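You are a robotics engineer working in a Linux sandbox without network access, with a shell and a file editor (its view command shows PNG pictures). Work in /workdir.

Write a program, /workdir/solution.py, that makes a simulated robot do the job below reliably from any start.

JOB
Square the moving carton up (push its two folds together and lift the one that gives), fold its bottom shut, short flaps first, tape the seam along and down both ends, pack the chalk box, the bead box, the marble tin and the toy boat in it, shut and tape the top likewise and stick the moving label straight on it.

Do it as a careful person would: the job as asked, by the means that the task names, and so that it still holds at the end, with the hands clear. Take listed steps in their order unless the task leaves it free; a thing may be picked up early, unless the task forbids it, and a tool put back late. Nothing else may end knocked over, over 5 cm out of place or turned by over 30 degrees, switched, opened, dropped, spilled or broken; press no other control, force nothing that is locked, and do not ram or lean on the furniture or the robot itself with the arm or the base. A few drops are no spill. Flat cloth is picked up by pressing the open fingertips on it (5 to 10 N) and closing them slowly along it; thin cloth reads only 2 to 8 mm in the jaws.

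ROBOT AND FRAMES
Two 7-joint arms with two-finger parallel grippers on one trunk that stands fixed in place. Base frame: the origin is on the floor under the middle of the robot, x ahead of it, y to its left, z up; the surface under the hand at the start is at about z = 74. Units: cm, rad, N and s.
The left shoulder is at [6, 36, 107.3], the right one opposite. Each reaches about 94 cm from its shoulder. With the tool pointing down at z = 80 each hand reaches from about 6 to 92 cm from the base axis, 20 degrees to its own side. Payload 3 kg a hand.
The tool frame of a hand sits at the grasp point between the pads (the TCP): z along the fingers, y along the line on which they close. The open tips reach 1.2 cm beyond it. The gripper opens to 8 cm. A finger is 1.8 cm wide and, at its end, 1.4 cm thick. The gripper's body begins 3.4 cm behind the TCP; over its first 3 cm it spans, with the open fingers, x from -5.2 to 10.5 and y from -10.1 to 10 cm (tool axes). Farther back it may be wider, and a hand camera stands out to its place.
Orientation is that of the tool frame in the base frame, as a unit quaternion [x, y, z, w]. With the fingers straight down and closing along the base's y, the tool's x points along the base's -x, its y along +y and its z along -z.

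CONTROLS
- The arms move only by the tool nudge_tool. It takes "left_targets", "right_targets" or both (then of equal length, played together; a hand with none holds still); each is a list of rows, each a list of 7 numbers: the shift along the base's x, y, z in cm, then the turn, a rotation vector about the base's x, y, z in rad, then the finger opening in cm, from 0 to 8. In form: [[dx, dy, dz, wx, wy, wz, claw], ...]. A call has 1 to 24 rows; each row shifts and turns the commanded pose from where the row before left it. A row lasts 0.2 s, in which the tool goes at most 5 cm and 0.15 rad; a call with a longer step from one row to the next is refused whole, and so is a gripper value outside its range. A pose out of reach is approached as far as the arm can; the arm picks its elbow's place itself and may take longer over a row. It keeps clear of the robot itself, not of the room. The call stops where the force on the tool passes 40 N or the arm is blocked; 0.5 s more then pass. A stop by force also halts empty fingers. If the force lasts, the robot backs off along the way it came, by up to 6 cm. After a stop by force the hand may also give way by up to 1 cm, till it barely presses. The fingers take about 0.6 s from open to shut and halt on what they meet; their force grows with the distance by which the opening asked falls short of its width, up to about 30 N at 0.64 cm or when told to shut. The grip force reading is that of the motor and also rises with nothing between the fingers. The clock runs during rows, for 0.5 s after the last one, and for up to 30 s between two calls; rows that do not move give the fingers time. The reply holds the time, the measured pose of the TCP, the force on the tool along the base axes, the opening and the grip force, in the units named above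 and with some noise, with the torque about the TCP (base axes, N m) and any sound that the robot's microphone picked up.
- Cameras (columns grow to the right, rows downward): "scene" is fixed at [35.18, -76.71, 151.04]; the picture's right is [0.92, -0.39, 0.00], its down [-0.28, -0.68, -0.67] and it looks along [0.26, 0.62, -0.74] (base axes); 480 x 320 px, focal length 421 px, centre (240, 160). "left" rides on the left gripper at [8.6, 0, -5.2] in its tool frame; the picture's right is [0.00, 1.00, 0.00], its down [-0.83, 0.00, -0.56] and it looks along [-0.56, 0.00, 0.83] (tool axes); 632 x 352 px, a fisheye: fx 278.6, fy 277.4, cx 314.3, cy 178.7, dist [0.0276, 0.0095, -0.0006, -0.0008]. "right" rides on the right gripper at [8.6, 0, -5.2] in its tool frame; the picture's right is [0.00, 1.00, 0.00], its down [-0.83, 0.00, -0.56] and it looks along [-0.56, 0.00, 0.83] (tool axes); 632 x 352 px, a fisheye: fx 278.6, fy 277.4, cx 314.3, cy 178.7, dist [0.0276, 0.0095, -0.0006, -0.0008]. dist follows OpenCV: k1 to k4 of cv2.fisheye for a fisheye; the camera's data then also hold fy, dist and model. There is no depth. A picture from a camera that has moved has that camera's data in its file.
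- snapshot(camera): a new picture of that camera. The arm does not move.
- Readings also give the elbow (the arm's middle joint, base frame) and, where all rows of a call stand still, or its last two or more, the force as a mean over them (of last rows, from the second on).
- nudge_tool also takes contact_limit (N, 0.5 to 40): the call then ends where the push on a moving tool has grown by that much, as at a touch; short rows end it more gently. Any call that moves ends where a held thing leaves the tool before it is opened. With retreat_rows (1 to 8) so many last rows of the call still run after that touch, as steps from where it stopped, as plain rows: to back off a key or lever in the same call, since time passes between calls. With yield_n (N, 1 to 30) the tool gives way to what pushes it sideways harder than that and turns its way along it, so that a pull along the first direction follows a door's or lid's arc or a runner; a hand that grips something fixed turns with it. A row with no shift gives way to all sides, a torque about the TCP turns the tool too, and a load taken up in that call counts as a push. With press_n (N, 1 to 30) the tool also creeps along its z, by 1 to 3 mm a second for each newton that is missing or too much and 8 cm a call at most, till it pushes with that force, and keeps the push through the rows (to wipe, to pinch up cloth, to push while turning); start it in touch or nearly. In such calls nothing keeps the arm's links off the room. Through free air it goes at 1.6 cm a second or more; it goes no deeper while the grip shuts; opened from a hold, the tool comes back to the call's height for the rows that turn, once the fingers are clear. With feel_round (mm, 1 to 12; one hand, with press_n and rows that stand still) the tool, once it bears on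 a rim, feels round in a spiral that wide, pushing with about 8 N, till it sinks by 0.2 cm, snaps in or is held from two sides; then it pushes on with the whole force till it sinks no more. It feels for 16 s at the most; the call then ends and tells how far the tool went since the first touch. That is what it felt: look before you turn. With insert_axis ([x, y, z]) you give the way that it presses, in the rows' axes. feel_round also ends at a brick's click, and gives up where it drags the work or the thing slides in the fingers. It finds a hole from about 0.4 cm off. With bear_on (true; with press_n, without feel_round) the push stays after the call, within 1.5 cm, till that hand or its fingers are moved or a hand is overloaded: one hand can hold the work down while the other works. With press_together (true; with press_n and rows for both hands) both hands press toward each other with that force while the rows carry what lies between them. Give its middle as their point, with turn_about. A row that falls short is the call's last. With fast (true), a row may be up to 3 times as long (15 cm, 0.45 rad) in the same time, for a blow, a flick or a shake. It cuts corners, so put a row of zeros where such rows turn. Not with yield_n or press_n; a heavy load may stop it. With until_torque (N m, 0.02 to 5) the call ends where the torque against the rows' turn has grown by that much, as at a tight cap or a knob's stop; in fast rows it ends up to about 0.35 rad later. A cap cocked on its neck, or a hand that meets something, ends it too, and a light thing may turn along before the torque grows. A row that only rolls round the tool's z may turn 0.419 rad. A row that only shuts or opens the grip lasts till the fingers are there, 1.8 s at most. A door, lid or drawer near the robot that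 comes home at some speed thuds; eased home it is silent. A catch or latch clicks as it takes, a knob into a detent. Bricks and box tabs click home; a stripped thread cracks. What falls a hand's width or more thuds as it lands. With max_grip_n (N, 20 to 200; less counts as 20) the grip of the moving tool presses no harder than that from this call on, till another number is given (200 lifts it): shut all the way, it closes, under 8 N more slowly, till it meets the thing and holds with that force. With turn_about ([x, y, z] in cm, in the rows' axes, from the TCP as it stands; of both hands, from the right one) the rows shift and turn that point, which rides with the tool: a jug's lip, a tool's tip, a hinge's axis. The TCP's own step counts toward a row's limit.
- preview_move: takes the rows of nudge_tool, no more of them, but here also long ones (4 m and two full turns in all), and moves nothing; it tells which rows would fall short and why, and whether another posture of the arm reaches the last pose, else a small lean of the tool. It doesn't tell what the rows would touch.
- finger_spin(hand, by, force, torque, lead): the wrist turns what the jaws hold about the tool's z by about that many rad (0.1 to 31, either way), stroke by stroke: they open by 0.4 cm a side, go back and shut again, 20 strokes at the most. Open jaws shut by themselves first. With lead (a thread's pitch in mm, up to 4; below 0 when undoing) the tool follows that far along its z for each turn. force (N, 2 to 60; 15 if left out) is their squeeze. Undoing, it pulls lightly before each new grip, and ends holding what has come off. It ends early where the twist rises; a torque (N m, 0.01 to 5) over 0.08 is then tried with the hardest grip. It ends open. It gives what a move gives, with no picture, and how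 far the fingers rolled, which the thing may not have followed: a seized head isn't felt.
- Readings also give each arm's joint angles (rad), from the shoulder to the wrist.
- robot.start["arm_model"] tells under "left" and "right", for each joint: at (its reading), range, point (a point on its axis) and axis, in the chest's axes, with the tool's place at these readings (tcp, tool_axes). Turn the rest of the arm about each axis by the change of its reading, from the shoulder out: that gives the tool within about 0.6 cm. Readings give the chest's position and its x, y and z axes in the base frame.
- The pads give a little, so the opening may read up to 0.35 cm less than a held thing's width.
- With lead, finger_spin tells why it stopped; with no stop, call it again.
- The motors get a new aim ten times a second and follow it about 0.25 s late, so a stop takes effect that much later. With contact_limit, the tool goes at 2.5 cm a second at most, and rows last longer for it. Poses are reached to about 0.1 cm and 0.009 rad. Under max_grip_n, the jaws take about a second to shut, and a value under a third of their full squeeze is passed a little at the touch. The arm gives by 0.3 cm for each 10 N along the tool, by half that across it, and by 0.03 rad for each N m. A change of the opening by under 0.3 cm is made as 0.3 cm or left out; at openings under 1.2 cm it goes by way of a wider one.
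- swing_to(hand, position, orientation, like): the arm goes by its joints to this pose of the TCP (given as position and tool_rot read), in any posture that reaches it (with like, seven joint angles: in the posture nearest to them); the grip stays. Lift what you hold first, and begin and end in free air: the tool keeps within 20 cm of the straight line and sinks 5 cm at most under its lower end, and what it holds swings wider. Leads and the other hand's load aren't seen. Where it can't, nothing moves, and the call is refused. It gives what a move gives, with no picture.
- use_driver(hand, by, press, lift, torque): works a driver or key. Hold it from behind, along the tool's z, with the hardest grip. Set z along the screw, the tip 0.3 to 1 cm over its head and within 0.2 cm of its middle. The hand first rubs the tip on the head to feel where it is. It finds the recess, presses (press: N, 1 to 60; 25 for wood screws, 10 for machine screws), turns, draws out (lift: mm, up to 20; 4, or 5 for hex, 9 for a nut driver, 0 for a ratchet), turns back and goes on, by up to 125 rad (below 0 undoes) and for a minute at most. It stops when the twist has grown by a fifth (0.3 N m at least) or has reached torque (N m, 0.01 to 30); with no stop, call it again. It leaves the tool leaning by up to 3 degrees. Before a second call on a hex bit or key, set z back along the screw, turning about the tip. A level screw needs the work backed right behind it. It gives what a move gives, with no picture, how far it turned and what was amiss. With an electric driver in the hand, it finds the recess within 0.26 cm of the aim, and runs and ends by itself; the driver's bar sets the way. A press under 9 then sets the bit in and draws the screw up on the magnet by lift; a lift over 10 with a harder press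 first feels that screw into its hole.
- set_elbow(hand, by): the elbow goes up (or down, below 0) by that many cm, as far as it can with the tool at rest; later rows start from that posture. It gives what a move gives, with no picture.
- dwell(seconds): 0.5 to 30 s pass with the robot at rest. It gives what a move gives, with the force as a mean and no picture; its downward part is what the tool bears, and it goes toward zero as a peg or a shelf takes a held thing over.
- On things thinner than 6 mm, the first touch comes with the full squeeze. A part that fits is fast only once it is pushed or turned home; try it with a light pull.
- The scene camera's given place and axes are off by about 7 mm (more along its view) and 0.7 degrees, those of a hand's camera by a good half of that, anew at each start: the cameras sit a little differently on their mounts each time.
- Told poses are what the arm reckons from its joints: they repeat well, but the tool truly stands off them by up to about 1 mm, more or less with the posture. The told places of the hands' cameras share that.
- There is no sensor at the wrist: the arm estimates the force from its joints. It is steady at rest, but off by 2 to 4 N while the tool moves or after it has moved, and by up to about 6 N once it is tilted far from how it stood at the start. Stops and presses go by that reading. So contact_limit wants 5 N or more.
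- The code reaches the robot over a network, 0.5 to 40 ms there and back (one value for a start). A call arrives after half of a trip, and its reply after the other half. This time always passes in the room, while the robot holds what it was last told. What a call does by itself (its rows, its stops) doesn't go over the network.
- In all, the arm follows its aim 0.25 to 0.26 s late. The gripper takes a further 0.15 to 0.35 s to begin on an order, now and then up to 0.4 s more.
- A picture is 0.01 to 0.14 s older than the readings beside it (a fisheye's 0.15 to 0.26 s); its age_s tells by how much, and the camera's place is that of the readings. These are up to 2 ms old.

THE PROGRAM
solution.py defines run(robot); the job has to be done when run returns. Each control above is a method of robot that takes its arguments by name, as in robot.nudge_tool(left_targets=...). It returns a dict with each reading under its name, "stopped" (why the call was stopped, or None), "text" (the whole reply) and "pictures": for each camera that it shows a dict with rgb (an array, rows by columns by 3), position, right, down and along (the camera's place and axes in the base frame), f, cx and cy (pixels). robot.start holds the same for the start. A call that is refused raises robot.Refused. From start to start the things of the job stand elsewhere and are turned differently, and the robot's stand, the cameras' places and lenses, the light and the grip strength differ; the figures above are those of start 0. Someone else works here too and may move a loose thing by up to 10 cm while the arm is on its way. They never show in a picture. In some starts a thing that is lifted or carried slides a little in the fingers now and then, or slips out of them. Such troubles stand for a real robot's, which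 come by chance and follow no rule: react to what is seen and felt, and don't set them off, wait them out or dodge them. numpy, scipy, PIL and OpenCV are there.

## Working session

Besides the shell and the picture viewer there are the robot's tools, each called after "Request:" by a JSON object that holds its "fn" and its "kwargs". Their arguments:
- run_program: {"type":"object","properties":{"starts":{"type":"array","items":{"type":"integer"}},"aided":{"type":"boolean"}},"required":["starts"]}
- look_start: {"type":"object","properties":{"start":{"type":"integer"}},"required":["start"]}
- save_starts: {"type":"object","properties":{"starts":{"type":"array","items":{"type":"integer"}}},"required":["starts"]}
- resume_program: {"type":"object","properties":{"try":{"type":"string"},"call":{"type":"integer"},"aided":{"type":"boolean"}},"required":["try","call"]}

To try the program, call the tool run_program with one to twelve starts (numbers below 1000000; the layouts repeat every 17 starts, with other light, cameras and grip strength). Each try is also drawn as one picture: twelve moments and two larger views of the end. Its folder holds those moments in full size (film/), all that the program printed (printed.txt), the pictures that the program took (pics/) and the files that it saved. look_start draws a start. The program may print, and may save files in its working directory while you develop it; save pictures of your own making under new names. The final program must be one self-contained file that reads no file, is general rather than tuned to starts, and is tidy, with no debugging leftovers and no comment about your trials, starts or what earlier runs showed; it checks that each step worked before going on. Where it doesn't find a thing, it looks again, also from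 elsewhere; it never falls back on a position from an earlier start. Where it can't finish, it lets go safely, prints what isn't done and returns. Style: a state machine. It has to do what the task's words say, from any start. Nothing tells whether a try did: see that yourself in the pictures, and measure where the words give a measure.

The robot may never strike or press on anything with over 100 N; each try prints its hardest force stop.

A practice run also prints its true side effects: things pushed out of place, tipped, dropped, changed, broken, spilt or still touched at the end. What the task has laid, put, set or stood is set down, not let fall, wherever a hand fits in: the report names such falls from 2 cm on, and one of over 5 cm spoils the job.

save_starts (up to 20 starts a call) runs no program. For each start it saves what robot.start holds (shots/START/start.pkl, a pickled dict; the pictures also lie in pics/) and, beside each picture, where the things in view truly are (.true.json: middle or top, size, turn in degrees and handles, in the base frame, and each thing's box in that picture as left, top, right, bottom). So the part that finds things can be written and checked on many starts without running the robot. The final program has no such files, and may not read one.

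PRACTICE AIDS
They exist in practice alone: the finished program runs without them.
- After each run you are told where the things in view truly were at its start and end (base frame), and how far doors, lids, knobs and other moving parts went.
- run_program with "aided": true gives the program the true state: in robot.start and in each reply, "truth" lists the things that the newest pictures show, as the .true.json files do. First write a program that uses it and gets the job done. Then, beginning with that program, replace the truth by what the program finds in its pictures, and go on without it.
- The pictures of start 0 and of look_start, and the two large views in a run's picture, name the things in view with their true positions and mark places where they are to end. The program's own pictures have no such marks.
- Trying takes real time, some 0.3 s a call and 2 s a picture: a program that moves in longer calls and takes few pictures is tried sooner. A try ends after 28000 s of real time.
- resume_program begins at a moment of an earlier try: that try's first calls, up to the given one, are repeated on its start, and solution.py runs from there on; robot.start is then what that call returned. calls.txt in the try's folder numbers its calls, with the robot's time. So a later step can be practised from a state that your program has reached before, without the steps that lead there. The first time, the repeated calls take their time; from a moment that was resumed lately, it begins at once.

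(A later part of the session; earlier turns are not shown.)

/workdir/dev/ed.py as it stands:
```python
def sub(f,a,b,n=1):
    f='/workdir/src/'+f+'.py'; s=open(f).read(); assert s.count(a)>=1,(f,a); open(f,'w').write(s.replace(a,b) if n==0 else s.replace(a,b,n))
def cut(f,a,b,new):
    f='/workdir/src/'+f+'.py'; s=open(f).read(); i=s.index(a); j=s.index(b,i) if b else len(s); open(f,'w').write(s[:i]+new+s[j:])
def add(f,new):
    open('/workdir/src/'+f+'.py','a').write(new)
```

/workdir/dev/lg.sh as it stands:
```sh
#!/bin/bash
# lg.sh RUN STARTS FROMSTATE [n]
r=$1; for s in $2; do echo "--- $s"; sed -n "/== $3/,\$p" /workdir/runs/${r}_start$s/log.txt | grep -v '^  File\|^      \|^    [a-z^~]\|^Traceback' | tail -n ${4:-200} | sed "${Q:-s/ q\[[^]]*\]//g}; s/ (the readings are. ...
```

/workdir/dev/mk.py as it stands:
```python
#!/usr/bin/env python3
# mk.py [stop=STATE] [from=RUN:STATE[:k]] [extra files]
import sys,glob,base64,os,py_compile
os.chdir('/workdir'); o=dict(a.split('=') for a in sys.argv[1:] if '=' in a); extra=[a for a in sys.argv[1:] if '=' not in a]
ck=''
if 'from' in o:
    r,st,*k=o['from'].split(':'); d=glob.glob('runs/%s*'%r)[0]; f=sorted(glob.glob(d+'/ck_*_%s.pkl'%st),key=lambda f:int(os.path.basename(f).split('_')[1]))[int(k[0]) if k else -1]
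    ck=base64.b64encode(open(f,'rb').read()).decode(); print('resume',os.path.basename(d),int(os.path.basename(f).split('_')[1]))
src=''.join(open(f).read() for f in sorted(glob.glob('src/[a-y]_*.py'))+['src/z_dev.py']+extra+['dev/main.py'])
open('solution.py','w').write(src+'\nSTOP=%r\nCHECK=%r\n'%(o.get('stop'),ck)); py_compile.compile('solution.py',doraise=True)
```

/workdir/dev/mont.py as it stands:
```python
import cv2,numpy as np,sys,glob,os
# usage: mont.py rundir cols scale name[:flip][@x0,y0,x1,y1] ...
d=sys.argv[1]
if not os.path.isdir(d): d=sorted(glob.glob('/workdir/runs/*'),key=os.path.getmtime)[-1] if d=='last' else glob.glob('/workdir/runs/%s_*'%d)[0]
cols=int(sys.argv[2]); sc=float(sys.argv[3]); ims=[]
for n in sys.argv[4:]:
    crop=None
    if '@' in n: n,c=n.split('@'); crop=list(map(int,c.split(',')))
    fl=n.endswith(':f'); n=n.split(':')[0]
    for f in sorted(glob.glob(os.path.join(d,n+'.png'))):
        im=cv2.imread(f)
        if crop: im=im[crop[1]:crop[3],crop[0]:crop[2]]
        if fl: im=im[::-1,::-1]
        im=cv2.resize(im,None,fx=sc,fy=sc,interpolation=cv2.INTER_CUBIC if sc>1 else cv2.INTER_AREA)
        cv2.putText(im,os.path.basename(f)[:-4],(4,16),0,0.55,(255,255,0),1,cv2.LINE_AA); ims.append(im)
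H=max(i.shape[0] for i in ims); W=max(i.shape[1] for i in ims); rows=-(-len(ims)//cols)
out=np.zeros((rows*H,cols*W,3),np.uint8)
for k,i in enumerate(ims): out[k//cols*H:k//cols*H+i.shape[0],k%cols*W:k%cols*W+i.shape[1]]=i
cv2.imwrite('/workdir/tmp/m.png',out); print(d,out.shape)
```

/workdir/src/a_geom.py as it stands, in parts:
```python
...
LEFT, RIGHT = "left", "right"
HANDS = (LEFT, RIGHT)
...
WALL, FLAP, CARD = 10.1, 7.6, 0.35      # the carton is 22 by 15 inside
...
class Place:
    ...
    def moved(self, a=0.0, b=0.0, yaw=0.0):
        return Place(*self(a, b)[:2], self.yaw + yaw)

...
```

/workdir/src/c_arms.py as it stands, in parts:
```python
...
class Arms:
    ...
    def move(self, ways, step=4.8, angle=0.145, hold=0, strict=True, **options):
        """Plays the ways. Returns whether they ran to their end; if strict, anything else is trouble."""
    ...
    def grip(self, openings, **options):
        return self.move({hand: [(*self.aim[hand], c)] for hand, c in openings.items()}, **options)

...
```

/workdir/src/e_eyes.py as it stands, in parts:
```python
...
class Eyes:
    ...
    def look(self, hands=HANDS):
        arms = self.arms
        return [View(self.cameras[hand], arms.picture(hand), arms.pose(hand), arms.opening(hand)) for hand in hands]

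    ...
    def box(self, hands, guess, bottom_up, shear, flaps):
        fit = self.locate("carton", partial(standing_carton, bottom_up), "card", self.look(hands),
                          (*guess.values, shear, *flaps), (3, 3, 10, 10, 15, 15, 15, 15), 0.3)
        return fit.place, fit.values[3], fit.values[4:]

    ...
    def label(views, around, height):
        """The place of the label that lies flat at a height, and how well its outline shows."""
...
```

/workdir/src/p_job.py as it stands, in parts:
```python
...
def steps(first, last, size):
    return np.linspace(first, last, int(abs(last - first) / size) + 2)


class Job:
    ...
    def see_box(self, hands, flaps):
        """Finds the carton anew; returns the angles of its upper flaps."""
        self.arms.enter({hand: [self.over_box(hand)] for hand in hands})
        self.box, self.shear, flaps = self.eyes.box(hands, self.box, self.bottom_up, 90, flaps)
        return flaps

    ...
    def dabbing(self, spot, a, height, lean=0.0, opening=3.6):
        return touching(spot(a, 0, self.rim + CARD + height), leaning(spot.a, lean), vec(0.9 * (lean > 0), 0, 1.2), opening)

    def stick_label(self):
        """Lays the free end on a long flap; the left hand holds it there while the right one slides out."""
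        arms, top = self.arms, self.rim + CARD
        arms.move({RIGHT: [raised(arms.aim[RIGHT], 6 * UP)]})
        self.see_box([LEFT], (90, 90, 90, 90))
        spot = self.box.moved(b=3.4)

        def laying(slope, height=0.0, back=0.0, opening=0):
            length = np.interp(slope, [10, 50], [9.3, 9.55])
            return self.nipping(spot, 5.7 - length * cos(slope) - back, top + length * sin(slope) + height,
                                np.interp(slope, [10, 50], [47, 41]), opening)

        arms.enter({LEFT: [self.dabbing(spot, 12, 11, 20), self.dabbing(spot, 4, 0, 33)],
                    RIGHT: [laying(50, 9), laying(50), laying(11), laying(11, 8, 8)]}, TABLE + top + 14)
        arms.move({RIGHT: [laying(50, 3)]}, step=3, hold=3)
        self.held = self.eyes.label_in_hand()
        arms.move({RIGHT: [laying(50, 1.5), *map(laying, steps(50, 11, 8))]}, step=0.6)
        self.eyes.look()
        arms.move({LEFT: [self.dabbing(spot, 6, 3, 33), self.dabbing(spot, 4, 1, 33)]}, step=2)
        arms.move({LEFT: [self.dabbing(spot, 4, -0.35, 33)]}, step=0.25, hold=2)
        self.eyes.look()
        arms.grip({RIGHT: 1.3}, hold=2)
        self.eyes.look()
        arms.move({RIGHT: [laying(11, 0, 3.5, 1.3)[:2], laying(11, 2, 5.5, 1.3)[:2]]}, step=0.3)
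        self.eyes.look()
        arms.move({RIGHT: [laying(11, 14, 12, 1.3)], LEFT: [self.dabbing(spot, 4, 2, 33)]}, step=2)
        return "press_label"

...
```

```bash
cd /workdir; dev/lg.sh 058 7 take_label | grep -v feeder; python3 dev/mont.py runs/058_start7 3 0.66 '3[2-6]*label*'
```

```text
--- 7
== take_label 309 559s
#310 560s R[50.7 -48.0 91.5] F[-2.3 -2.4 -1.4] o4.0 
   T moving label {'centre': [59.0, -47.7, 82.6], 'yaw': -88.0, 'tilt': 0}
   fit [59.2 -48.0 1.4] 0.87
   fit [66.7 -47.8 181.3] 0.45
#312 564s sw R[47.5 -48.3 90.5] F[-0.1 -2.0 -3.4] o4.0 
#313 566s R[54.4 -48.2 84.2] F[-2.0 -1.8 -1.8] o4.0 
#314 568s R[54.4 -48.1 84.9] F[-0.8 -3.1 14.6] o0.2 
#315 573s R[60.6 -47.9 95.5] F[-2.3 -0.2 -1.9] o0.0 
#316 575s R[61.9 -47.9 97.8] F[-1.0 -0.6 -3.9] o0.0 
== stick_label 316 575s
#317 576s R[61.9 -47.9 103.8] F[-0.7 -1.0 -2.7] o0.0 
#318 580s L[50.3 6.4 105.4] F[-0.6 -0.8 0.3] o0.0 
   T moving label {'centre': [64.1, -47.5, 98.7], 'yaw': -89.0, 'tilt': 68}
   fit [57.9 -4.0 126.4 92.0 89.7 84.9 89.3 87.0] 0.89
   A bbf=90 btf=90 bw=92 ftf=90 ltf=90 lw=88 rtf=90 rw=88 ([64.0, 0.7, 79.2], -54.0, 90) False
#320 581s L[48.4 3.3 96.9] F[1.6 -0.8 1.7] o3.6 
#321 585s sw R[56.0 -7.1 101.8] F[4.1 -0.5 -1.8] o0.0 
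#322 586s R[56.0 -7.2 95.8] F[3.4 -0.8 -0.9] o0.0 
   T moving label {'centre': [53.7, -4.4, 91.6], 'yaw': 36.0, 'tilt': 52}
   fit [0.5 0.2 0.4 10.8] 0.86
#324 591s R[58.1 -9.7 87.7] F[3.6 -1.2 -0.1] o0.0 
   T moving label {'centre': [55.0, -5.8, 86.1], 'yaw': 36.0, 'tilt': 5}
#327 593s L[52.9 -2.8 86.9] F[1.2 -0.1 1.7] o3.6 
#328 595s L[52.9 -2.8 86.0] F[0.7 0.8 15.0] o3.6 
   T moving label {'centre': [55.0, -5.8, 86.1], 'yaw': 36.0, 'tilt': 8}
#331 597s R[58.1 -9.7 87.7] F[2.2 -1.2 0.1] o1.3 
   T moving label {'centre': [55.1, -6.0, 85.9], 'yaw': 36.0, 'tilt': 9}
#334 602s R[61.4 -14.1 89.7] F[2.3 0.2 0.1] o1.3 
   T moving label {'centre': [55.3, -6.3, 84.6], 'yaw': 36.0, 'tilt': 4}
#337 604s L[52.9 -2.8 87.9] F[-0.5 0.0 -0.2] o3.6 R[65.2 -19.4 101.7] F[3.1 -0.9 -2.9] o1.3 
== press_label 337 604s
   T moving label {'centre': [55.3, -6.3, 84.5], 'yaw': 36.0, 'tilt': 0}
#340 606s L[52.4 -2.2 87.7] F[0.3 1.6 1.5] o3.6 
#341 608s L[52.5 -2.2 85.8] F[-0.2 3.4 11.8] o3.6 
#342 608s L[52.5 -2.2 86.6] F[-0.6 0.5 -0.3] o3.6 
#343 610s L[53.4 -3.5 85.8] F[-1.3 3.4 9.0] o3.6 
#344 611s L[53.4 -3.5 86.6] F[-0.4 -0.3 0.3] o3.6 
#345 613s L[54.3 -4.7 85.8] F[-1.6 4.0 10.1] o3.6 
#346 614s L[54.3 -4.7 86.6] F[-0.9 0.2 0.5] o3.6 
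#347 616s L[55.3 -6.0 85.8] F[1.6 1.5 9.1] o3.6 
#348 616s L[55.2 -6.0 86.6] F[-0.5 0.7 0.2] o3.6 
#349 618s L[56.2 -7.2 85.8] F[-2.4 3.7 10.2] o3.6 
#350 619s L[56.2 -7.2 86.7] F[-0.8 1.0 2.0] o3.6 
#351 621s L[57.2 -8.5 85.8] F[2.0 1.0 7.1] o3.6 
#352 622s L[57.0 -8.5 86.7] F[-0.5 2.2 0.9] o3.6 
#353 624s L[58.0 -9.8 85.8] F[-2.0 0.7 8.3] o3.6 
#354 625s L[58.0 -9.7 86.7] F[0.0 -0.6 -1.3] o3.6 
#355 626s L[57.6 -9.2 93.7] F[-0.9 1.8 0.6] o3.6 
#356 629s L[50.3 6.5 105.4] F[0.6 -0.6 0.8] o0.0 R[65.7 -14.5 105.6] F[-0.1 -1.4 -1.9] o0.0 
   T moving label {'centre': [55.3, -6.3, 84.5], 'yaw': 36.0, 'tilt': 0}
   fit [57.9 -4.1 126.0 92.8 87.0 84.9 86.2 85.6] 0.94
   A btf=90 bw=92 ftf=90 ltf=90 lw=88 rtf=90 rw=88 ([64.0, 0.7, 79.2], -54.0, 90) False
   T moving label {'centre': [55.3, -6.3, 84.5], 'yaw': 36.0, 'tilt': 0}
   fit [50.7 0.0 -53.5] 0.25
   fit [55.2 -6.0 126.3] 0.82
runs/058_start7 (1160, 1251, 3)
```

View /workdir/tmp/m.png

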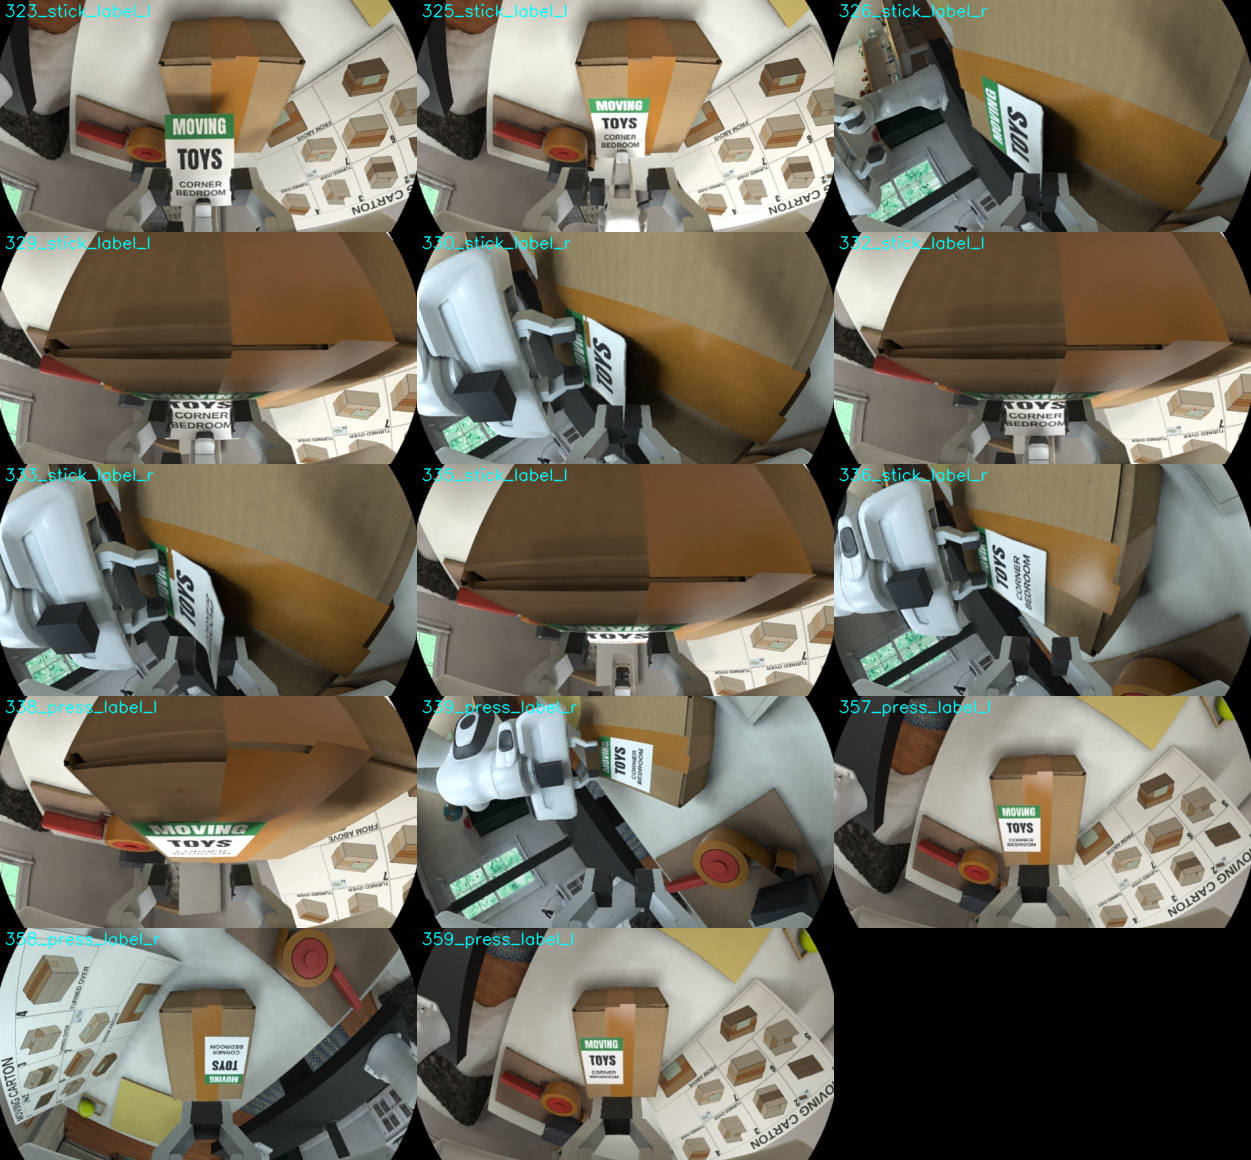

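```bash
cd /workdir; python3 - <<'E'
exec(open('dev/ed.py').read())
cut('p_job','''        arms.move({RIGHT: [laying(50, 1.5), *map''',None,'''        arms.move({RIGHT: [laying(50, 1.5), *map(laying, steps(50, 12, 8))]}, step=0.6)
        arms.move({LEFT: [self.dabbing(spot, 6, 3, 33), self.dabbing(spot, 4, 1, 33)]}, step=2)
        arms.move({LEFT: [self.dabbing(spot, 4, -0.3, 33)]}, step=0.25, hold=2)
        arms.grip({RIGHT: 1.3}, hold=2)
        arms.move({RIGHT: [laying(12, 0, 3.5, 1.3), laying(12, 2, 5.5, 1.3)]}, step=0.4)
        arms.move({RIGHT: [laying(12, 14, 12, 1.3)], LEFT: [self.dabbing(spot, 4, 3, 33)]}, step=2)
        return "press_label"

    def press_label(self):
        arms, spot = self.arms, self.box.moved(b=3.4)
        arms.move({LEFT: [self.dabbing(spot, 4.7, 2)]})
        for a in np.linspace(4.7, -4.7, 7):
            arms.move({LEFT: [self.dabbing(spot, a, height) for height in (1, 0.6, 0.3, 0, -0.3, -0.3, -0.3, -0.3, 1)]})
        arms.move({LEFT: [self.dabbing(spot, -4, 8)]})
        self.see_box(HANDS, (90, 90, 90, 90))
        self.eyes.label(self.eyes.look([LEFT]), spot, self.rim + CARD)
        return None
''')
sub('p_job','np.interp(slope, [10, 50], [9.3, 9.55])','np.interp(slope, [10, 50], [9.45, 9.55])')
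E
python3 dev/mk.py
```

```text
(no output)
```

Request:
{"fn": "run_program", "kwargs": {"starts": [34,35,36,37,38,39,40,42], "aided": true}}

```text
start 34: the program ran to its end; ended at 65 s after 28 calls; force stops 0; side effects: none; picture: runs/059_start34/film.png
truly, at the start (base frame, cm): moving carton middle [61.4, -2.2, 74.2], turned -95.0 degrees; chalk box middle [51.7, 17.0, 76.4], turned -4.0 degrees; moving carton inside top [56.9, -1.8, 81.8], turned -95.0 degrees; bead box middle [72.8, 25.5, 76.8], turned -4.0 degrees; marble tin middle [62.6, 25.2, 76.8], turned -91.0 degrees; toy boat middle [67.3, 16.6, 77.0], turned -5.0 degrees; moving label middle [68.9, -52.4, 82.6], turned -91.0 degrees; red tape gun middle [62.2, -35.9, 78.0], turned -1.0 degrees; moving carton back wall middle [60.0, -17.1, 75.1], turned to 178.0 degrees (shut 90.0, open 0.0); moving carton back bottom flap middle [51.1, -16.3, 75.1], turned to 0.0 degrees (shut 90.0, open 0.0); moving carton back top flap middle [68.8, -18.0, 75.1], turned to 0.0 degrees (shut 90.0, open 0.0); small brown play board middle [62.1, -44.4, 74.5], turned -91.0 degrees; small yellow play board middle [61.4, 26.6, 74.5], turned -91.0 degrees; moving carton front bottom flap middle [52.5, -1.4, 74.2], turned to 0.0 degrees (shut 90.0, open 0.0); moving carton front top flap middle [70.2, -3.1, 74.2], turned to 0.0 degrees (shut 90.0, open 0.0); moving carton left wall middle [61.7, 1.3, 74.8], turned to 2.0 degrees (shut 90.0, open 0.0)
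truly, at the end (base frame, cm): moving carton middle [53.5, -8.5, 74.2], turned -91.0 degrees; chalk box middle [51.9, 19.5, 76.4], turned -5.0 degrees; moving carton inside top [49.0, -8.4, 81.8], turned -91.0 degrees; bead box middle [73.2, 27.3, 76.8], turned -6.0 degrees; marble tin middle [63.0, 27.3, 76.8], turned -93.0 degrees; toy boat middle [67.4, 18.5, 77.0], turned -7.0 degrees; moving label middle [68.9, -52.4, 82.6], turned -91.0 degrees; moving carton left wall middle [53.6, -2.7, 79.8], turned to 44.6 degrees (shut 90.0, open 0.0); moving carton left bottom flap middle [45.1, -2.6, 79.8], turned to 0.0 degrees (shut 90.0, open 0.0); moving carton left top flap middle [62.0, -2.8, 79.8], turned to 0.0 degrees (shut 90.0, open 0.0); moving carton back wall middle [53.4, -19.2, 85.1], turned to 135.4 degrees (shut 90.0, open 0.0); moving carton back bottom flap middle [44.5, -19.1, 85.1], turned to 0.0 degrees (shut 90.0, open 0.0); moving carton right wall middle [53.3, -25.0, 79.5], turned to 44.6 degrees (shut 90.0, open 0.0); moving carton right bottom flap middle [44.8, -24.9, 79.5], turned to 0.0 degrees (shut 90.0, open 0.0); moving carton back top flap middle [62.2, -19.3, 85.1], turned to 0.0 degrees (shut 90.0, open 0.0); moving carton right top flap middle [61.8, -25.1, 79.5], turned to -0.0 degrees (shut 90.0, open 0.0)
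truly, parts that move: moving carton back wall turns from 90 (shut) to 0 (open) degrees: 178 at the start, 76.5 to 178 on the way, 135.4 at the end; moving carton back bottom flap turns from 90 (shut) to 0 (open) degrees: 0 at the start, 0 to 0 on the way, 0 at the end; moving carton back top flap turns from 90 (shut) to 0 (open) degrees: 0 at the start, 0 to 0 on the way, 0 at the end; moving carton front bottom flap turns from 90 (shut) to 0 (open) degrees: 0 at the start, 0 to 0.2 on the way, 0.1 at the end; moving carton front top flap turns from 90 (shut) to 0 (open) degrees: 0 at the start, 0 to 0.2 on the way, 0.2 at the end; moving carton left wall turns from 90 (shut) to 0 (open) degrees: 2 at the start, 2 to 103.5 on the way, 44.6 at the end; moving carton left bottom flap turns from 90 (shut) to 0 (open) degrees: 0 at the start, 0 to 0 on the way, 0 at the end; moving carton left top flap turns from 90 (shut) to 0 (open) degrees: 0 at the start, 0 to 0 on the way, 0 at the end

start 35: the program ran to its end; ended at 62 s after 27 calls; force stops 0; side effects: none; picture: runs/059_start35/film.png
truly, at the start (base frame, cm): moving carton middle [67.8, -7.1, 74.2], turned -84.0 degrees; chalk box middle [78.0, 14.8, 76.4], turned 77.0 degrees; moving carton inside top [63.4, -7.5, 81.8], turned -84.0 degrees; bead box middle [72.9, 36.9, 76.8], turned 77.0 degrees; marble tin middle [71.6, 26.8, 76.8], turned -10.0 degrees; toy boat middle [80.9, 30.1, 77.0], turned 76.0 degrees; moving label middle [80.7, -58.0, 82.6], turned -90.0 degrees; small yellow play board middle [70.0, 25.7, 74.5], turned -10.0 degrees; moving carton back bottom flap middle [60.5, -22.9, 75.1], turned to 0.0 degrees (shut 90.0, open 0.0); moving carton right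 bottom flap middle [61.3, -26.4, 74.4], turned to -0.0 degrees (shut 90.0, open 0.0); moving carton back wall middle [69.4, -22.0, 75.1], turned to 178.0 degrees (shut 90.0, open 0.0); moving carton right wall middle [69.7, -25.5, 74.4], turned to 2.0 degrees (shut 90.0, open 0.0); moving carton left bottom flap middle [59.0, -4.5, 74.8], turned to 0.0 degrees (shut 90.0, open 0.0); red tape gun middle [73.6, -41.6, 78.0], turned 0.0 degrees; moving carton left wall middle [67.5, -3.6, 74.8], turned to 2.0 degrees (shut 90.0, open 0.0); moving carton front bottom flap middle [59.0, -8.0, 74.2], turned to 0.0 degrees (shut 90.0, open 0.0)
truly, at the end (base frame, cm): moving carton middle [61.3, -14.4, 74.2], turned -90.0 degrees; chalk box middle [78.1, 15.0, 76.4], turned 78.0 degrees; moving carton inside top [56.8, -14.5, 81.8], turned -90.0 degrees; bead box middle [72.9, 37.1, 76.8], turned 78.0 degrees; marble tin middle [71.7, 27.0, 76.8], turned -9.0 degrees; toy boat middle [80.9, 30.3, 77.0], turned 77.0 degrees; moving label middle [80.7, -58.0, 82.6], turned -90.0 degrees; moving carton left wall middle [61.2, -8.6, 79.8], turned to 45.3 degrees (shut 90.0, open 0.0); moving carton left bottom flap middle [52.7, -8.6, 79.8], turned to 0.0 degrees (shut 90.0, open 0.0); moving carton left top flap middle [69.7, -8.5, 79.8], turned to 0.0 degrees (shut 90.0, open 0.0); moving carton back wall middle [61.4, -25.0, 85.2], turned to 134.7 degrees (shut 90.0, open 0.0); moving carton back bottom flap middle [52.5, -25.0, 85.2], turned to 0.0 degrees (shut 90.0, open 0.0); moving carton right wall middle [61.4, -30.9, 79.6], turned to 45.3 degrees (shut 90.0, open 0.0); moving carton right bottom flap middle [52.9, -30.9, 79.6], turned to 0.0 degrees (shut 90.0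, open 0.0); moving carton back top flap middle [70.2, -24.9, 85.2], turned to 0.0 degrees (shut 90.0, open 0.0); moving carton right top flap middle [69.9, -30.8, 79.6], turned to -0.0 degrees (shut 90.0, open 0.0)
truly, parts that move: moving carton back bottom flap turns from 90 (shut) to 0 (open) degrees: 0 at the start, 0 to 0 on the way, 0 at the end; moving carton right bottom flap turns from 90 (shut) to 0 (open) degrees: -0 at the start, -0 to -0 on the way, 0 at the end; moving carton back wall turns from 90 (shut) to 0 (open) degrees: 178 at the start, 75.8 to 178 on the way, 134.7 at the end; moving carton right wall turns from 90 (shut) to 0 (open) degrees: 2 at the start, 2 to 104.2 on the way, 45.3 at the end; moving carton left bottom flap turns from 90 (shut) to 0 (open) degrees: 0 at the start, 0 to 0 on the way, 0 at the end; moving carton left wall turns from 90 (shut) to 0 (open) degrees: 2 at the start, 2 to 104.2 on the way, 45.3 at the end; moving carton front bottom flap turns from 90 (shut) to 0 (open) degrees: 0 at the start, 0 to 0.2 on the way, 0.2 at the end; moving carton back top flap turns from 90 (shut) to 0 (open) degrees: 0 at the start, 0 to 0 on the way, 0 at the end

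start 36: the program ran to its end; ended at 335 s after 170 calls; force stops 0; side effects: none; picture: runs/059_start36/film.png
truly, at the start (base frame, cm): moving carton middle [48.2, 5.6, 74.2], turned -72.0 degrees; chalk box middle [42.5, 29.0, 76.4], turned -4.0 degrees; moving carton inside top [43.9, 4.2, 81.8], turned -72.0 degrees; bead box middle [63.6, 37.4, 76.8], turned -4.0 degrees; marble tin middle [53.4, 37.1, 76.8], turned -91.0 degrees; toy boat middle [58.1, 28.5, 77.0], turned -5.0 degrees; moving label middle [63.1, -44.9, 82.6], turned -87.0 degrees; moving carton back wall middle [52.8, -8.7, 75.1], turned to 178.0 degrees (shut 90.0, open 0.0); moving carton back bottom flap middle [44.4, -11.4, 75.1], turned to 0.0 degrees (shut 90.0, open 0.0); moving carton back top flap middle [61.3, -5.9, 75.1], turned to 0.0 degrees (shut 90.0, open 0.0); moving carton front bottom flap middle [39.7, 2.8, 74.2], turned to 0.0 degrees (shut 90.0, open 0.0); moving carton left bottom flap middle [39.0, 6.3, 74.8], turned to 0.0 degrees (shut 90.0, open 0.0); moving carton left wall middle [47.1, 8.9, 74.8], turned to 2.0 degrees (shut 90.0, open 0.0); small yellow play board middle [52.1, 38.6, 74.5], turned -91.0 degrees; moving carton front top flap middle [56.6, 8.3, 74.2], turned to 0.0 degrees (shut 90.0, open 0.0); red tape gun middle [55.0, -29.0, 78.0], turned 3.0 degrees
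truly, at the end (base frame, cm): moving carton middle [64.1, 0.3, 79.2], turned -57.0 degrees; chalk box middle [42.5, 29.0, 76.4], turned -4.0 degrees; moving carton inside top [57.6, -3.9, 74.8], turned -57.0 degrees; bead box middle [63.6, 37.4, 76.8], turned -4.0 degrees; marble tin middle [53.4, 37.1, 76.8], turned -91.0 degrees; toy boat middle [58.1, 28.5, 77.0], turned -5.0 degrees; moving label middle [63.1, -44.9, 82.6], turned -87.0 degrees; small yellow play board middle [52.1, 38.6, 74.5], turned -91.0 degrees; moving carton right top flap middle [65.9, -16.2, 85.7], turned to -61.4 degrees (shut 90.0, open 0.0); moving carton left top flap middle [49.7, 8.0, 85.6], turned to -63.4 degrees (shut 90.0, open 0.0); moving carton left wall middle [51.7, 5.2, 79.2], turned to 87.6 degrees (shut 90.0, open 0.0); moving carton right wall middle [63.9, -13.5, 79.2], turned to 87.6 degrees (shut 90.0, open 0.0); red tape gun middle [54.7, -29.1, 78.0], turned 3.0 degrees; label feeder middle [65.7, -44.8, 78.8], turned -87.0 degrees; moving carton left bottom flap middle [53.9, 2.1, 74.5], turned to 89.7 degrees (shut 90.0, open 0.0); moving carton back top flap middle [48.7, -10.5, 86.0], turned to -64.4 degrees (shut 90.0, open 0.0)
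truly, parts that move: moving carton back wall turns from 90 (shut) to 0 (open) degrees: 178 at the start, 75.1 to 178 on the way, 92.4 at the end; moving carton back bottom flap turns from 90 (shut) to 0 (open) degrees: 0 at the start, -26.1 to 90.3 on the way, 90 at the end; moving carton back top flap turns from 90 (shut) to 0 (open) degrees: 0 at the start, -126.4 to 5.4 on the way, -64.4 at the end; moving carton front bottom flap turns from 90 (shut) to 0 (open) degrees: 0 at the start, -24.6 to 90.1 on the way, 90 at the end; moving carton left bottom flap turns from 90 (shut) to 0 (open) degrees: 0 at the start, -1.5 to 92.5 on the way, 89.7 at the end; moving carton left wall turns from 90 (shut) to 0 (open) degrees: 2 at the start, 2 to 104.9 on the way, 87.6 at the end; moving carton front top flap turns from 90 (shut) to 0 (open) degrees: 0 at the start, -122.5 to 7.2 on the way, -62.3 at the end; moving carton left top flap turns from 90 (shut) to 0 (open) degrees: 0 at the start, -123.9 to 0.1 on the way, -63.4 at the end

start 37: the program ran to its end; ended at 67 s after 29 calls; force stops 0; side effects: none; picture: runs/059_start37/film.png
truly, at the start (base frame, cm): moving carton middle [65.5, 13.1, 74.2], turned -96.0 degrees; chalk box middle [52.5, 32.3, 76.4], turned -3.0 degrees; moving carton inside top [61.1, 13.5, 81.8], turned -96.0 degrees; bead box middle [73.5, 41.0, 76.8], turned -3.0 degrees; marble tin middle [63.3, 40.6, 76.8], turned -90.0 degrees; toy boat middle [68.1, 32.0, 77.0], turned -4.0 degrees; moving label middle [70.0, -37.1, 82.6], turned -92.0 degrees; red tape gun middle [63.5, -20.5, 78.0], turned -2.0 degrees; moving carton back wall middle [64.1, -1.9, 75.1], turned to 178.0 degrees (shut 90.0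, open 0.0); moving carton back top flap middle [72.9, -2.7, 75.1], turned to 0.0 degrees (shut 90.0, open 0.0); small yellow play board middle [62.0, 42.0, 74.5], turned -90.0 degrees; small brown play board middle [63.3, -29.1, 74.5], turned -92.0 degrees; moving carton right bottom flap middle [55.3, -4.5, 74.4], turned to -0.0 degrees (shut 90.0, open 0.0); moving carton back bottom flap middle [55.2, -1.0, 75.1], turned to 0.0 degrees (shut 90.0, open 0.0); label feeder middle [72.6, -37.2, 78.8], turned -92.0 degrees; moving carton left bottom flap middle [57.4, 17.4, 74.8], turned to 0.0 degrees (shut 90.0, open 0.0)
truly, at the end (base frame, cm): moving carton middle [53.4, 7.9, 74.2], turned -91.0 degrees; chalk box middle [52.6, 34.8, 76.4], turned -5.0 degrees; moving carton inside top [48.9, 8.0, 81.8], turned -91.0 degrees; bead box middle [73.8, 42.9, 76.8], turned -5.0 degrees; marble tin middle [63.6, 42.8, 76.8], turned -92.0 degrees; toy boat middle [68.1, 34.1, 77.0], turned -6.0 degrees; moving label middle [70.0, -37.1, 82.6], turned -92.0 degrees; moving carton left wall middle [53.4, 13.7, 79.7], turned to 44.0 degrees (shut 90.0, open 0.0); moving carton left bottom flap middle [44.9, 13.8, 79.7], turned to 0.0 degrees (shut 90.0, open 0.0); moving carton left top flap middle [61.9, 13.6, 79.7], turned to 0.0 degrees (shut 90.0, open 0.0); moving carton back wall middle [53.2, -2.8, 85.0], turned to 136.0 degrees (shut 90.0, open 0.0); moving carton back bottom flap middle [44.3, -2.7, 85.0], turned to 0.0 degrees (shut 90.0, open 0.0); moving carton right wall middle [53.2, -8.6, 79.4], turned to 44.0 degrees (shut 90.0, open 0.0); moving carton right bottom flap middle [44.7, -8.5, 79.4], turned to 0.1 degrees (shut 90.0, open 0.0); moving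 carton back top flap middle [62.1, -2.9, 85.0], turned to 0.0 degrees (shut 90.0, open 0.0); moving carton right top flap middle [61.7, -8.7, 79.4], turned to -0.0 degrees (shut 90.0, open 0.0)
truly, parts that move: moving carton back wall turns from 90 (shut) to 0 (open) degrees: 178 at the start, 77.3 to 178 on the way, 136 at the end; moving carton back top flap turns from 90 (shut) to 0 (open) degrees: 0 at the start, 0 to 0 on the way, 0 at the end; moving carton right bottom flap turns from 90 (shut) to 0 (open) degrees: -0 at the start, -0 to 0.1 on the way, 0.1 at the end; moving carton back bottom flap turns from 90 (shut) to 0 (open) degrees: 0 at the start, 0 to 0 on the way, 0 at the end; moving carton left bottom flap turns from 90 (shut) to 0 (open) degrees: 0 at the start, 0 to 0 on the way, 0 at the end; moving carton front top flap turns from 90 (shut) to 0 (open) degrees: 0 at the start, 0 to 0.3 on the way, 0.3 at the end; moving carton front bottom flap turns from 90 (shut) to 0 (open) degrees: 0 at the start, 0 to 0.1 on the way, 0.1 at the end; moving carton left wall turns from 90 (shut) to 0 (open) degrees: 2 at the start, 2 to 102.7 on the way, 44 at the end

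start 38: the program ran to its end; ended at 72 s after 33 calls; force stops 0; side effects: none; picture: runs/059_start38/film.png
truly, at the start (base frame, cm): moving carton middle [56.8, 9.7, 74.2], turned -86.0 degrees; chalk box middle [46.0, 53.0, 76.4], turned -101.0 degrees; moving carton inside top [52.3, 9.4, 81.8], turned -86.0 degrees; bead box middle [51.9, 31.0, 76.8], turned -101.0 degrees; marble tin middle [52.8, 41.2, 76.8], turned 172.0 degrees; toy boat middle [43.7, 37.6, 77.0], turned -102.0 degrees; moving label middle [66.0, -41.4, 82.6], turned -87.0 degrees; moving carton back bottom flap middle [49.1, -5.9, 75.1], turned to 0.0 degrees (shut 90.0, open 0.0); moving carton back wall middle [57.9, -5.2, 75.1], turned to 178.0 degrees (shut 90.0, open 0.0); moving carton front bottom flap middle [47.9, 9.0, 74.2], turned to 0.0 degrees (shut 90.0, open 0.0); moving carton back top flap middle [66.8, -4.6, 75.1], turned to 0.0 degrees (shut 90.0, open 0.0); red tape gun middle [58.0, -25.5, 78.0], turned 3.0 degrees; moving carton left bottom flap middle [48.1, 12.6, 74.8], turned to 0.0 degrees (shut 90.0, open 0.0); moving carton left wall middle [56.5, 13.2, 74.8], turned to 2.0 degrees (shut 90.0, open 0.0); moving carton front top flap middle [65.7, 10.4, 74.2], turned to 0.0 degrees (shut 90.0, open 0.0); small yellow play board middle [54.4, 42.3, 74.5], turned 172.0 degrees
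truly, at the end (base frame, cm): moving carton middle [53.8, 1.9, 74.2], turned -89.0 degrees; chalk box middle [46.0, 53.0, 76.4], turned -101.0 degrees; moving carton inside top [49.3, 1.8, 81.8], turned -89.0 degrees; bead box middle [51.9, 31.0, 76.8], turned -101.0 degrees; marble tin middle [52.8, 41.2, 76.8], turned 172.0 degrees; toy boat middle [43.7, 37.6, 77.0], turned -102.0 degrees; moving label middle [66.0, -41.4, 82.6], turned -87.0 degrees; moving carton left wall middle [53.7, 7.8, 79.9], turned to 45.8 degrees (shut 90.0, open 0.0); moving carton left bottom flap middle [45.2, 7.7, 79.9], turned to 0.0 degrees (shut 90.0, open 0.0); moving carton left top flap middle [62.2, 7.9, 79.9], turned to 0.0 degrees (shut 90.0, open 0.0); moving carton back wall middle [53.9, -8.5, 85.3], turned to 134.2 degrees (shut 90.0, open 0.0); moving carton back bottom flap middle [45.0, -8.7, 85.3], turned to 0.0 degrees (shut 90.0, open 0.0); moving carton right wall middle [54.0, -14.5, 79.6], turned to 45.8 degrees (shut 90.0, open 0.0); moving carton right bottom flap middle [45.5, -14.6, 79.6], turned to 0.0 degrees (shut 90.0, open 0.0); moving carton back top flap middle [62.8, -8.4, 85.3], turned to 0.0 degrees (shut 90.0, open 0.0); red tape gun middle [58.0, -25.5, 78.0], turned 3.0 degrees
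truly, parts that move: moving carton back bottom flap turns from 90 (shut) to 0 (open) degrees: 0 at the start, 0 to 0 on the way, 0 at the end; moving carton back wall turns from 90 (shut) to 0 (open) degrees: 178 at the start, 75.1 to 178 on the way, 134.2 at the end; moving carton front bottom flap turns from 90 (shut) to 0 (open) degrees: 0 at the start, 0 to 0.5 on the way, 0.4 at the end; moving carton back top flap turns from 90 (shut) to 0 (open) degrees: 0 at the start, 0 to 0 on the way, 0 at the end; moving carton left bottom flap turns from 90 (shut) to 0 (open) degrees: 0 at the start, 0 to 0 on the way, 0 at the end; moving carton left wall turns from 90 (shut) to 0 (open) degrees: 2 at the start, 2 to 104.9 on the way, 45.8 at the end; moving carton front top flap turns from 90 (shut) to 0 (open) degrees: 0 at the start, 0 to 0.2 on the way, 0.2 at the end; moving carton left top flap turns from 90 (shut) to 0 (open) degrees: 0 at the start, 0 to 0 on the way, 0 at the end

start 39: the program ran to its end; ended at 616 s after 343 calls; force stops 0; side effects: none; picture: runs/059_start39/film.png
truly, at the start (base frame, cm): moving carton middle [53.4, -5.2, 74.2], turned -92.0 degrees; chalk box middle [66.5, 39.9, 76.4], turned 172.0 degrees; moving carton inside top [48.9, -5.1, 81.8], turned -92.0 degrees; bead box middle [44.7, 33.2, 76.8], turned 172.0 degrees; marble tin middle [54.9, 32.6, 76.8], turned 85.0 degrees; toy boat middle [51.0, 41.6, 77.0], turned 171.0 degrees; moving label middle [63.4, -58.9, 82.6], turned -91.0 degrees; small yellow play board middle [56.1, 31.1, 74.5], turned 85.0 degrees; moving carton back top flap middle [61.8, -20.5, 75.1], turned to 0.0 degrees (shut 90.0, open 0.0); moving carton front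 top flap middle [62.2, -5.5, 74.2], turned to 0.0 degrees (shut 90.0, open 0.0); moving carton back wall middle [52.9, -20.2, 75.1], turned to 178.0 degrees (shut 90.0, open 0.0); tennis ball middle [81.0, 37.9, 77.3], turned 98.0 degrees; moving carton left top flap middle [62.0, -2.0, 74.8], turned to 0.0 degrees (shut 90.0, open 0.0); moving carton left wall middle [53.5, -1.7, 74.8], turned to 2.0 degrees (shut 90.0, open 0.0); red tape gun middle [56.6, -42.5, 78.0], turned -1.0 degrees; moving carton back bottom flap middle [44.0, -20.0, 75.1], turned to 0.0 degrees (shut 90.0, open 0.0)
truly, at the end (base frame, cm): moving carton middle [63.7, -4.8, 79.2], turned -57.0 degrees; moving label middle [54.8, -11.2, 84.5], turned 33.0 degrees; moving carton left top flap middle [53.6, -2.9, 83.9], turned to 89.9 degrees (shut 90.0, open 0.0); moving carton right top flap middle [61.3, -15.5, 83.9], turned to 89.9 degrees (shut 90.0, open 0.0); moving carton front top flap middle [60.5, -6.9, 84.3], turned to 90.2 degrees (shut 90.0, open 0.0); moving carton back top flap middle [54.4, -11.6, 84.3], turned to 89.9 degrees (shut 90.0, open 0.0); moving carton left wall middle [51.4, 0.2, 79.2], turned to 87.4 degrees (shut 90.0, open 0.0); moving carton right wall middle [63.5, -18.6, 79.2], turned to 87.4 degrees (shut 90.0, open 0.0); moving carton back wall middle [51.2, -13.6, 79.2], turned to 92.6 degrees (shut 90.0, open 0.0); red tape gun middle [56.8, -42.4, 78.0], turned -1.0 degrees; moving carton leaflet middle [97.2, -5.1, 87.3], turned -78.0 degrees; small yellow play board middle [56.1, 31.1, 74.5], turned 85.0 degrees; small brown play board middle [56.7, -51.0, 74.5], turned -91.0 degrees
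truly, parts that move: moving carton back top flap turns from 90 (shut) to 0 (open) degrees: 0 at the start, -127.1 to 90.1 on the way, 89.9 at the end; moving carton front top flap turns from 90 (shut) to 0 (open) degrees: 0 at the start, -121.6 to 90.3 on the way, 90.2 at the end; moving carton back wall turns from 90 (shut) to 0 (open) degrees: 178 at the start, 77 to 178 on the way, 92.6 at the end; moving carton left top flap turns from 90 (shut) to 0 (open) degrees: 0 at the start, -122.5 to 108.8 on the way, 89.9 at the end; moving carton left wall turns from 90 (shut) to 0 (open) degrees: 2 at the start, 2 to 103 on the way, 87.4 at the end; moving carton back bottom flap turns from 90 (shut) to 0 (open) degrees: 0 at the start, -25.4 to 90.3 on the way, 90 at the end; moving carton front bottom flap turns from 90 (shut) to 0 (open) degrees: 0 at the start, -25.2 to 90.1 on the way, 90 at the end; moving carton left bottom flap turns from 90 (shut) to 0 (open) degrees: 0 at the start, -1.4 to 91.7 on the way, 89.7 at the end

start 40: the program ran to its end; ended at 70 s after 30 calls; force stops 0; side effects: none; picture: runs/059_start40/film.png
truly, at the start (base frame, cm): moving carton middle [63.3, 2.5, 74.2], turned -69.0 degrees; chalk box middle [57.5, 22.3, 76.4], turned -3.0 degrees; moving carton inside top [59.1, 0.8, 81.8], turned -69.0 degrees; bead box middle [78.5, 31.0, 76.8], turned -3.0 degrees; marble tin middle [68.3, 30.6, 76.8], turned -90.0 degrees; toy boat middle [73.1, 22.0, 77.0], turned -4.0 degrees; moving label middle [74.2, -50.4, 82.6], turned -92.0 degrees; moving carton back bottom flap middle [60.5, -14.7, 75.1], turned to 0.0 degrees (shut 90.0, open 0.0); moving carton front bottom flap middle [55.0, -0.8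, 74.2], turned to 0.0 degrees (shut 90.0, open 0.0); small yellow play board middle [67.0, 32.0, 74.5], turned -90.0 degrees; moving carton back wall middle [68.7, -11.5, 75.1], turned to 178.0 degrees (shut 90.0, open 0.0); moving carton left bottom flap middle [54.1, 2.6, 74.8], turned to 0.0 degrees (shut 90.0, open 0.0); red tape gun middle [67.6, -33.8, 78.0], turned -2.0 degrees; moving carton left wall middle [62.0, 5.7, 74.8], turned to 2.0 degrees (shut 90.0, open 0.0); moving carton back top flap middle [77.0, -8.3, 75.1], turned to 0.0 degrees (shut 90.0, open 0.0); moving carton left top flap middle [69.9, 8.8, 74.8], turned to 0.0 degrees (shut 90.0, open 0.0)
truly, at the end (base frame, cm): moving carton middle [55.2, -5.2, 74.2], turned -89.0 degrees; chalk box middle [57.3, 22.8, 76.4], turned -3.0 degrees; moving carton inside top [50.7, -5.3, 81.8], turned -89.0 degrees; bead box middle [78.3, 31.3, 76.8], turned -4.0 degrees; marble tin middle [68.2, 31.0, 76.8], turned -91.0 degrees; toy boat middle [72.8, 22.4, 77.0], turned -5.0 degrees; moving label middle [74.2, -50.4, 82.6], turned -92.0 degrees; moving carton left wall middle [55.1, 0.7, 79.9], turned to 45.8 degrees (shut 90.0, open 0.0); moving carton left bottom flap middle [46.6, 0.6, 79.9], turned to 0.0 degrees (shut 90.0, open 0.0); moving carton left top flap middle [63.6, 0.8, 79.9], turned to 0.0 degrees (shut 90.0, open 0.0); moving carton back wall middle [55.3, -15.7, 85.3], turned to 134.2 degrees (shut 90.0, open 0.0); moving carton back bottom flap middle [46.4, -15.8, 85.3], turned to 0.0 degrees (shut 90.0, open 0.0); moving carton right wall middle [55.3, -21.6, 79.6], turned to 45.8 degrees (shut 90.0, open 0.0); moving carton right bottom flap middle [46.8, -21.7, 79.6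], turned to 0.0 degrees (shut 90.0, open 0.0); moving carton back top flap middle [64.1, -15.6, 85.3], turned to 0.0 degrees (shut 90.0, open 0.0); moving carton right top flap middle [63.8, -21.5, 79.6], turned to -0.0 degrees (shut 90.0, open 0.0)
truly, parts that move: moving carton back bottom flap turns from 90 (shut) to 0 (open) degrees: 0 at the start, 0 to 0 on the way, 0 at the end; moving carton front bottom flap turns from 90 (shut) to 0 (open) degrees: 0 at the start, 0 to 0.1 on the way, 0.1 at the end; moving carton back wall turns from 90 (shut) to 0 (open) degrees: 178 at the start, 74.8 to 178 on the way, 134.2 at the end; moving carton left bottom flap turns from 90 (shut) to 0 (open) degrees: 0 at the start, 0 to 0 on the way, 0 at the end; moving carton left wall turns from 90 (shut) to 0 (open) degrees: 2 at the start, 2 to 105.2 on the way, 45.8 at the end; moving carton back top flap turns from 90 (shut) to 0 (open) degrees: 0 at the start, 0 to 0 on the way, 0 at the end; moving carton left top flap turns from 90 (shut) to 0 (open) degrees: 0 at the start, 0 to 0 on the way, 0 at the end; moving carton front top flap turns from 90 (shut) to 0 (open) degrees: 0 at the start, 0 to 0.3 on the way, 0.3 at the end

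start 42: the program ran to its end; ended at 54 s after 26 calls; force stops 1, the hardest at 44 N; side effects: carton right is still touched; carton back is still touched; carton left is still touched; picture: runs/059_start42/film.png
truly, at the start (base frame, cm): moving carton middle [71.0, -7.5, 74.2], turned -90.0 degrees; chalk box middle [83.8, 19.6, 76.4], turned 84.0 degrees; moving carton inside top [66.5, -7.5, 81.8], turned -90.0 degrees; bead box middle [76.2, 41.0, 76.8], turned 84.0 degrees; marble tin middle [76.1, 30.8, 76.8], turned -3.0 degrees; toy boat middle [84.9, 35.1, 77.0], turned 83.0 degrees; moving label middle [79.0, -59.8, 82.6], turned -90.0 degrees; moving carton back bottom flap middle [62.1, -22.5, 75.1], turned to 0.0 degrees (shut 90.0, open 0.0); moving carton front bottom flap middle [62.1, -7.5, 74.2], turned to 0.0 degrees (shut 90.0, open 0.0); moving carton left bottom flap middle [62.5, -4.0, 74.8], turned to 0.0 degrees (shut 90.0, open 0.0); moving carton back wall middle [71.0, -22.5, 75.1], turned to 178.0 degrees (shut 90.0, open 0.0); moving carton left wall middle [71.0, -4.0, 74.8], turned to 2.0 degrees (shut 90.0, open 0.0)
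truly, at the end (base frame, cm): moving carton middle [60.1, -11.8, 74.8], turned -90.0 degrees; chalk box middle [83.8, 19.6, 76.4], turned 84.0 degrees; moving carton inside top [55.6, -12.2, 82.5], turned -90.0 degrees; bead box middle [76.2, 41.0, 76.8], turned 84.0 degrees; marble tin middle [76.1, 30.8, 76.8], turned -3.0 degrees; toy boat middle [84.9, 35.1, 77.0], turned 83.0 degrees; moving label middle [79.0, -59.8, 82.6], turned -90.0 degrees; moving carton left wall middle [60.1, -3.0, 82.8], turned to 74.8 degrees (shut 90.0, open 0.0); moving carton left bottom flap middle [51.6, -3.0, 82.8], turned to 0.0 degrees (shut 90.0, open 0.0); moving carton right bottom flap middle [51.6, -25.3, 81.4], turned to 0.0 degrees (shut 90.0, open 0.0); moving carton back wall middle [60.1, -16.6, 89.4], turned to 105.2 degrees (shut 90.0, open 0.0); moving carton left top flap middle [68.6, -3.0, 82.8], turned to 0.0 degrees (shut 90.0, open 0.0); moving carton back bottom flap middle [51.2, -16.6, 89.4], turned to 0.0 degrees (shut 90.0, open 0.0); moving carton front bottom flap middle [51.2, -11.8, 74.8], turned to 0.1 degrees (shut 90.0, open 0.0); moving carton back top flap middle [69.0, -16.6, 89.4], turned to 0.0 degrees (shut 90.0, open 0.0); moving carton front top flap middle [69.0, -11.8, 74.8], turned to 0.0 degrees (shut 90.0, open 0.0)
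truly, parts that move: moving carton back bottom flap turns from 90 (shut) to 0 (open) degrees: 0 at the start, 0 to 0 on the way, 0 at the end; moving carton front bottom flap turns from 90 (shut) to 0 (open) degrees: 0 at the start, 0 to 0.2 on the way, 0.1 at the end; moving carton left bottom flap turns from 90 (shut) to 0 (open) degrees: 0 at the start, 0 to 0 on the way, 0 at the end; moving carton back wall turns from 90 (shut) to 0 (open) degrees: 178 at the start, 105.2 to 178 on the way, 105.2 at the end; moving carton left wall turns from 90 (shut) to 0 (open) degrees: 2 at the start, 2 to 74.8 on the way, 74.8 at the end; moving carton back top flap turns from 90 (shut) to 0 (open) degrees: 0 at the start, 0 to 0 on the way, 0 at the end; moving carton front top flap turns from 90 (shut) to 0 (open) degrees: 0 at the start, 0 to 0 on the way, 0 at the end; moving carton left top flap turns from 90 (shut) to 0 (open) degrees: 0 at the start, 0 to 0 on the way, 0 at the end
```

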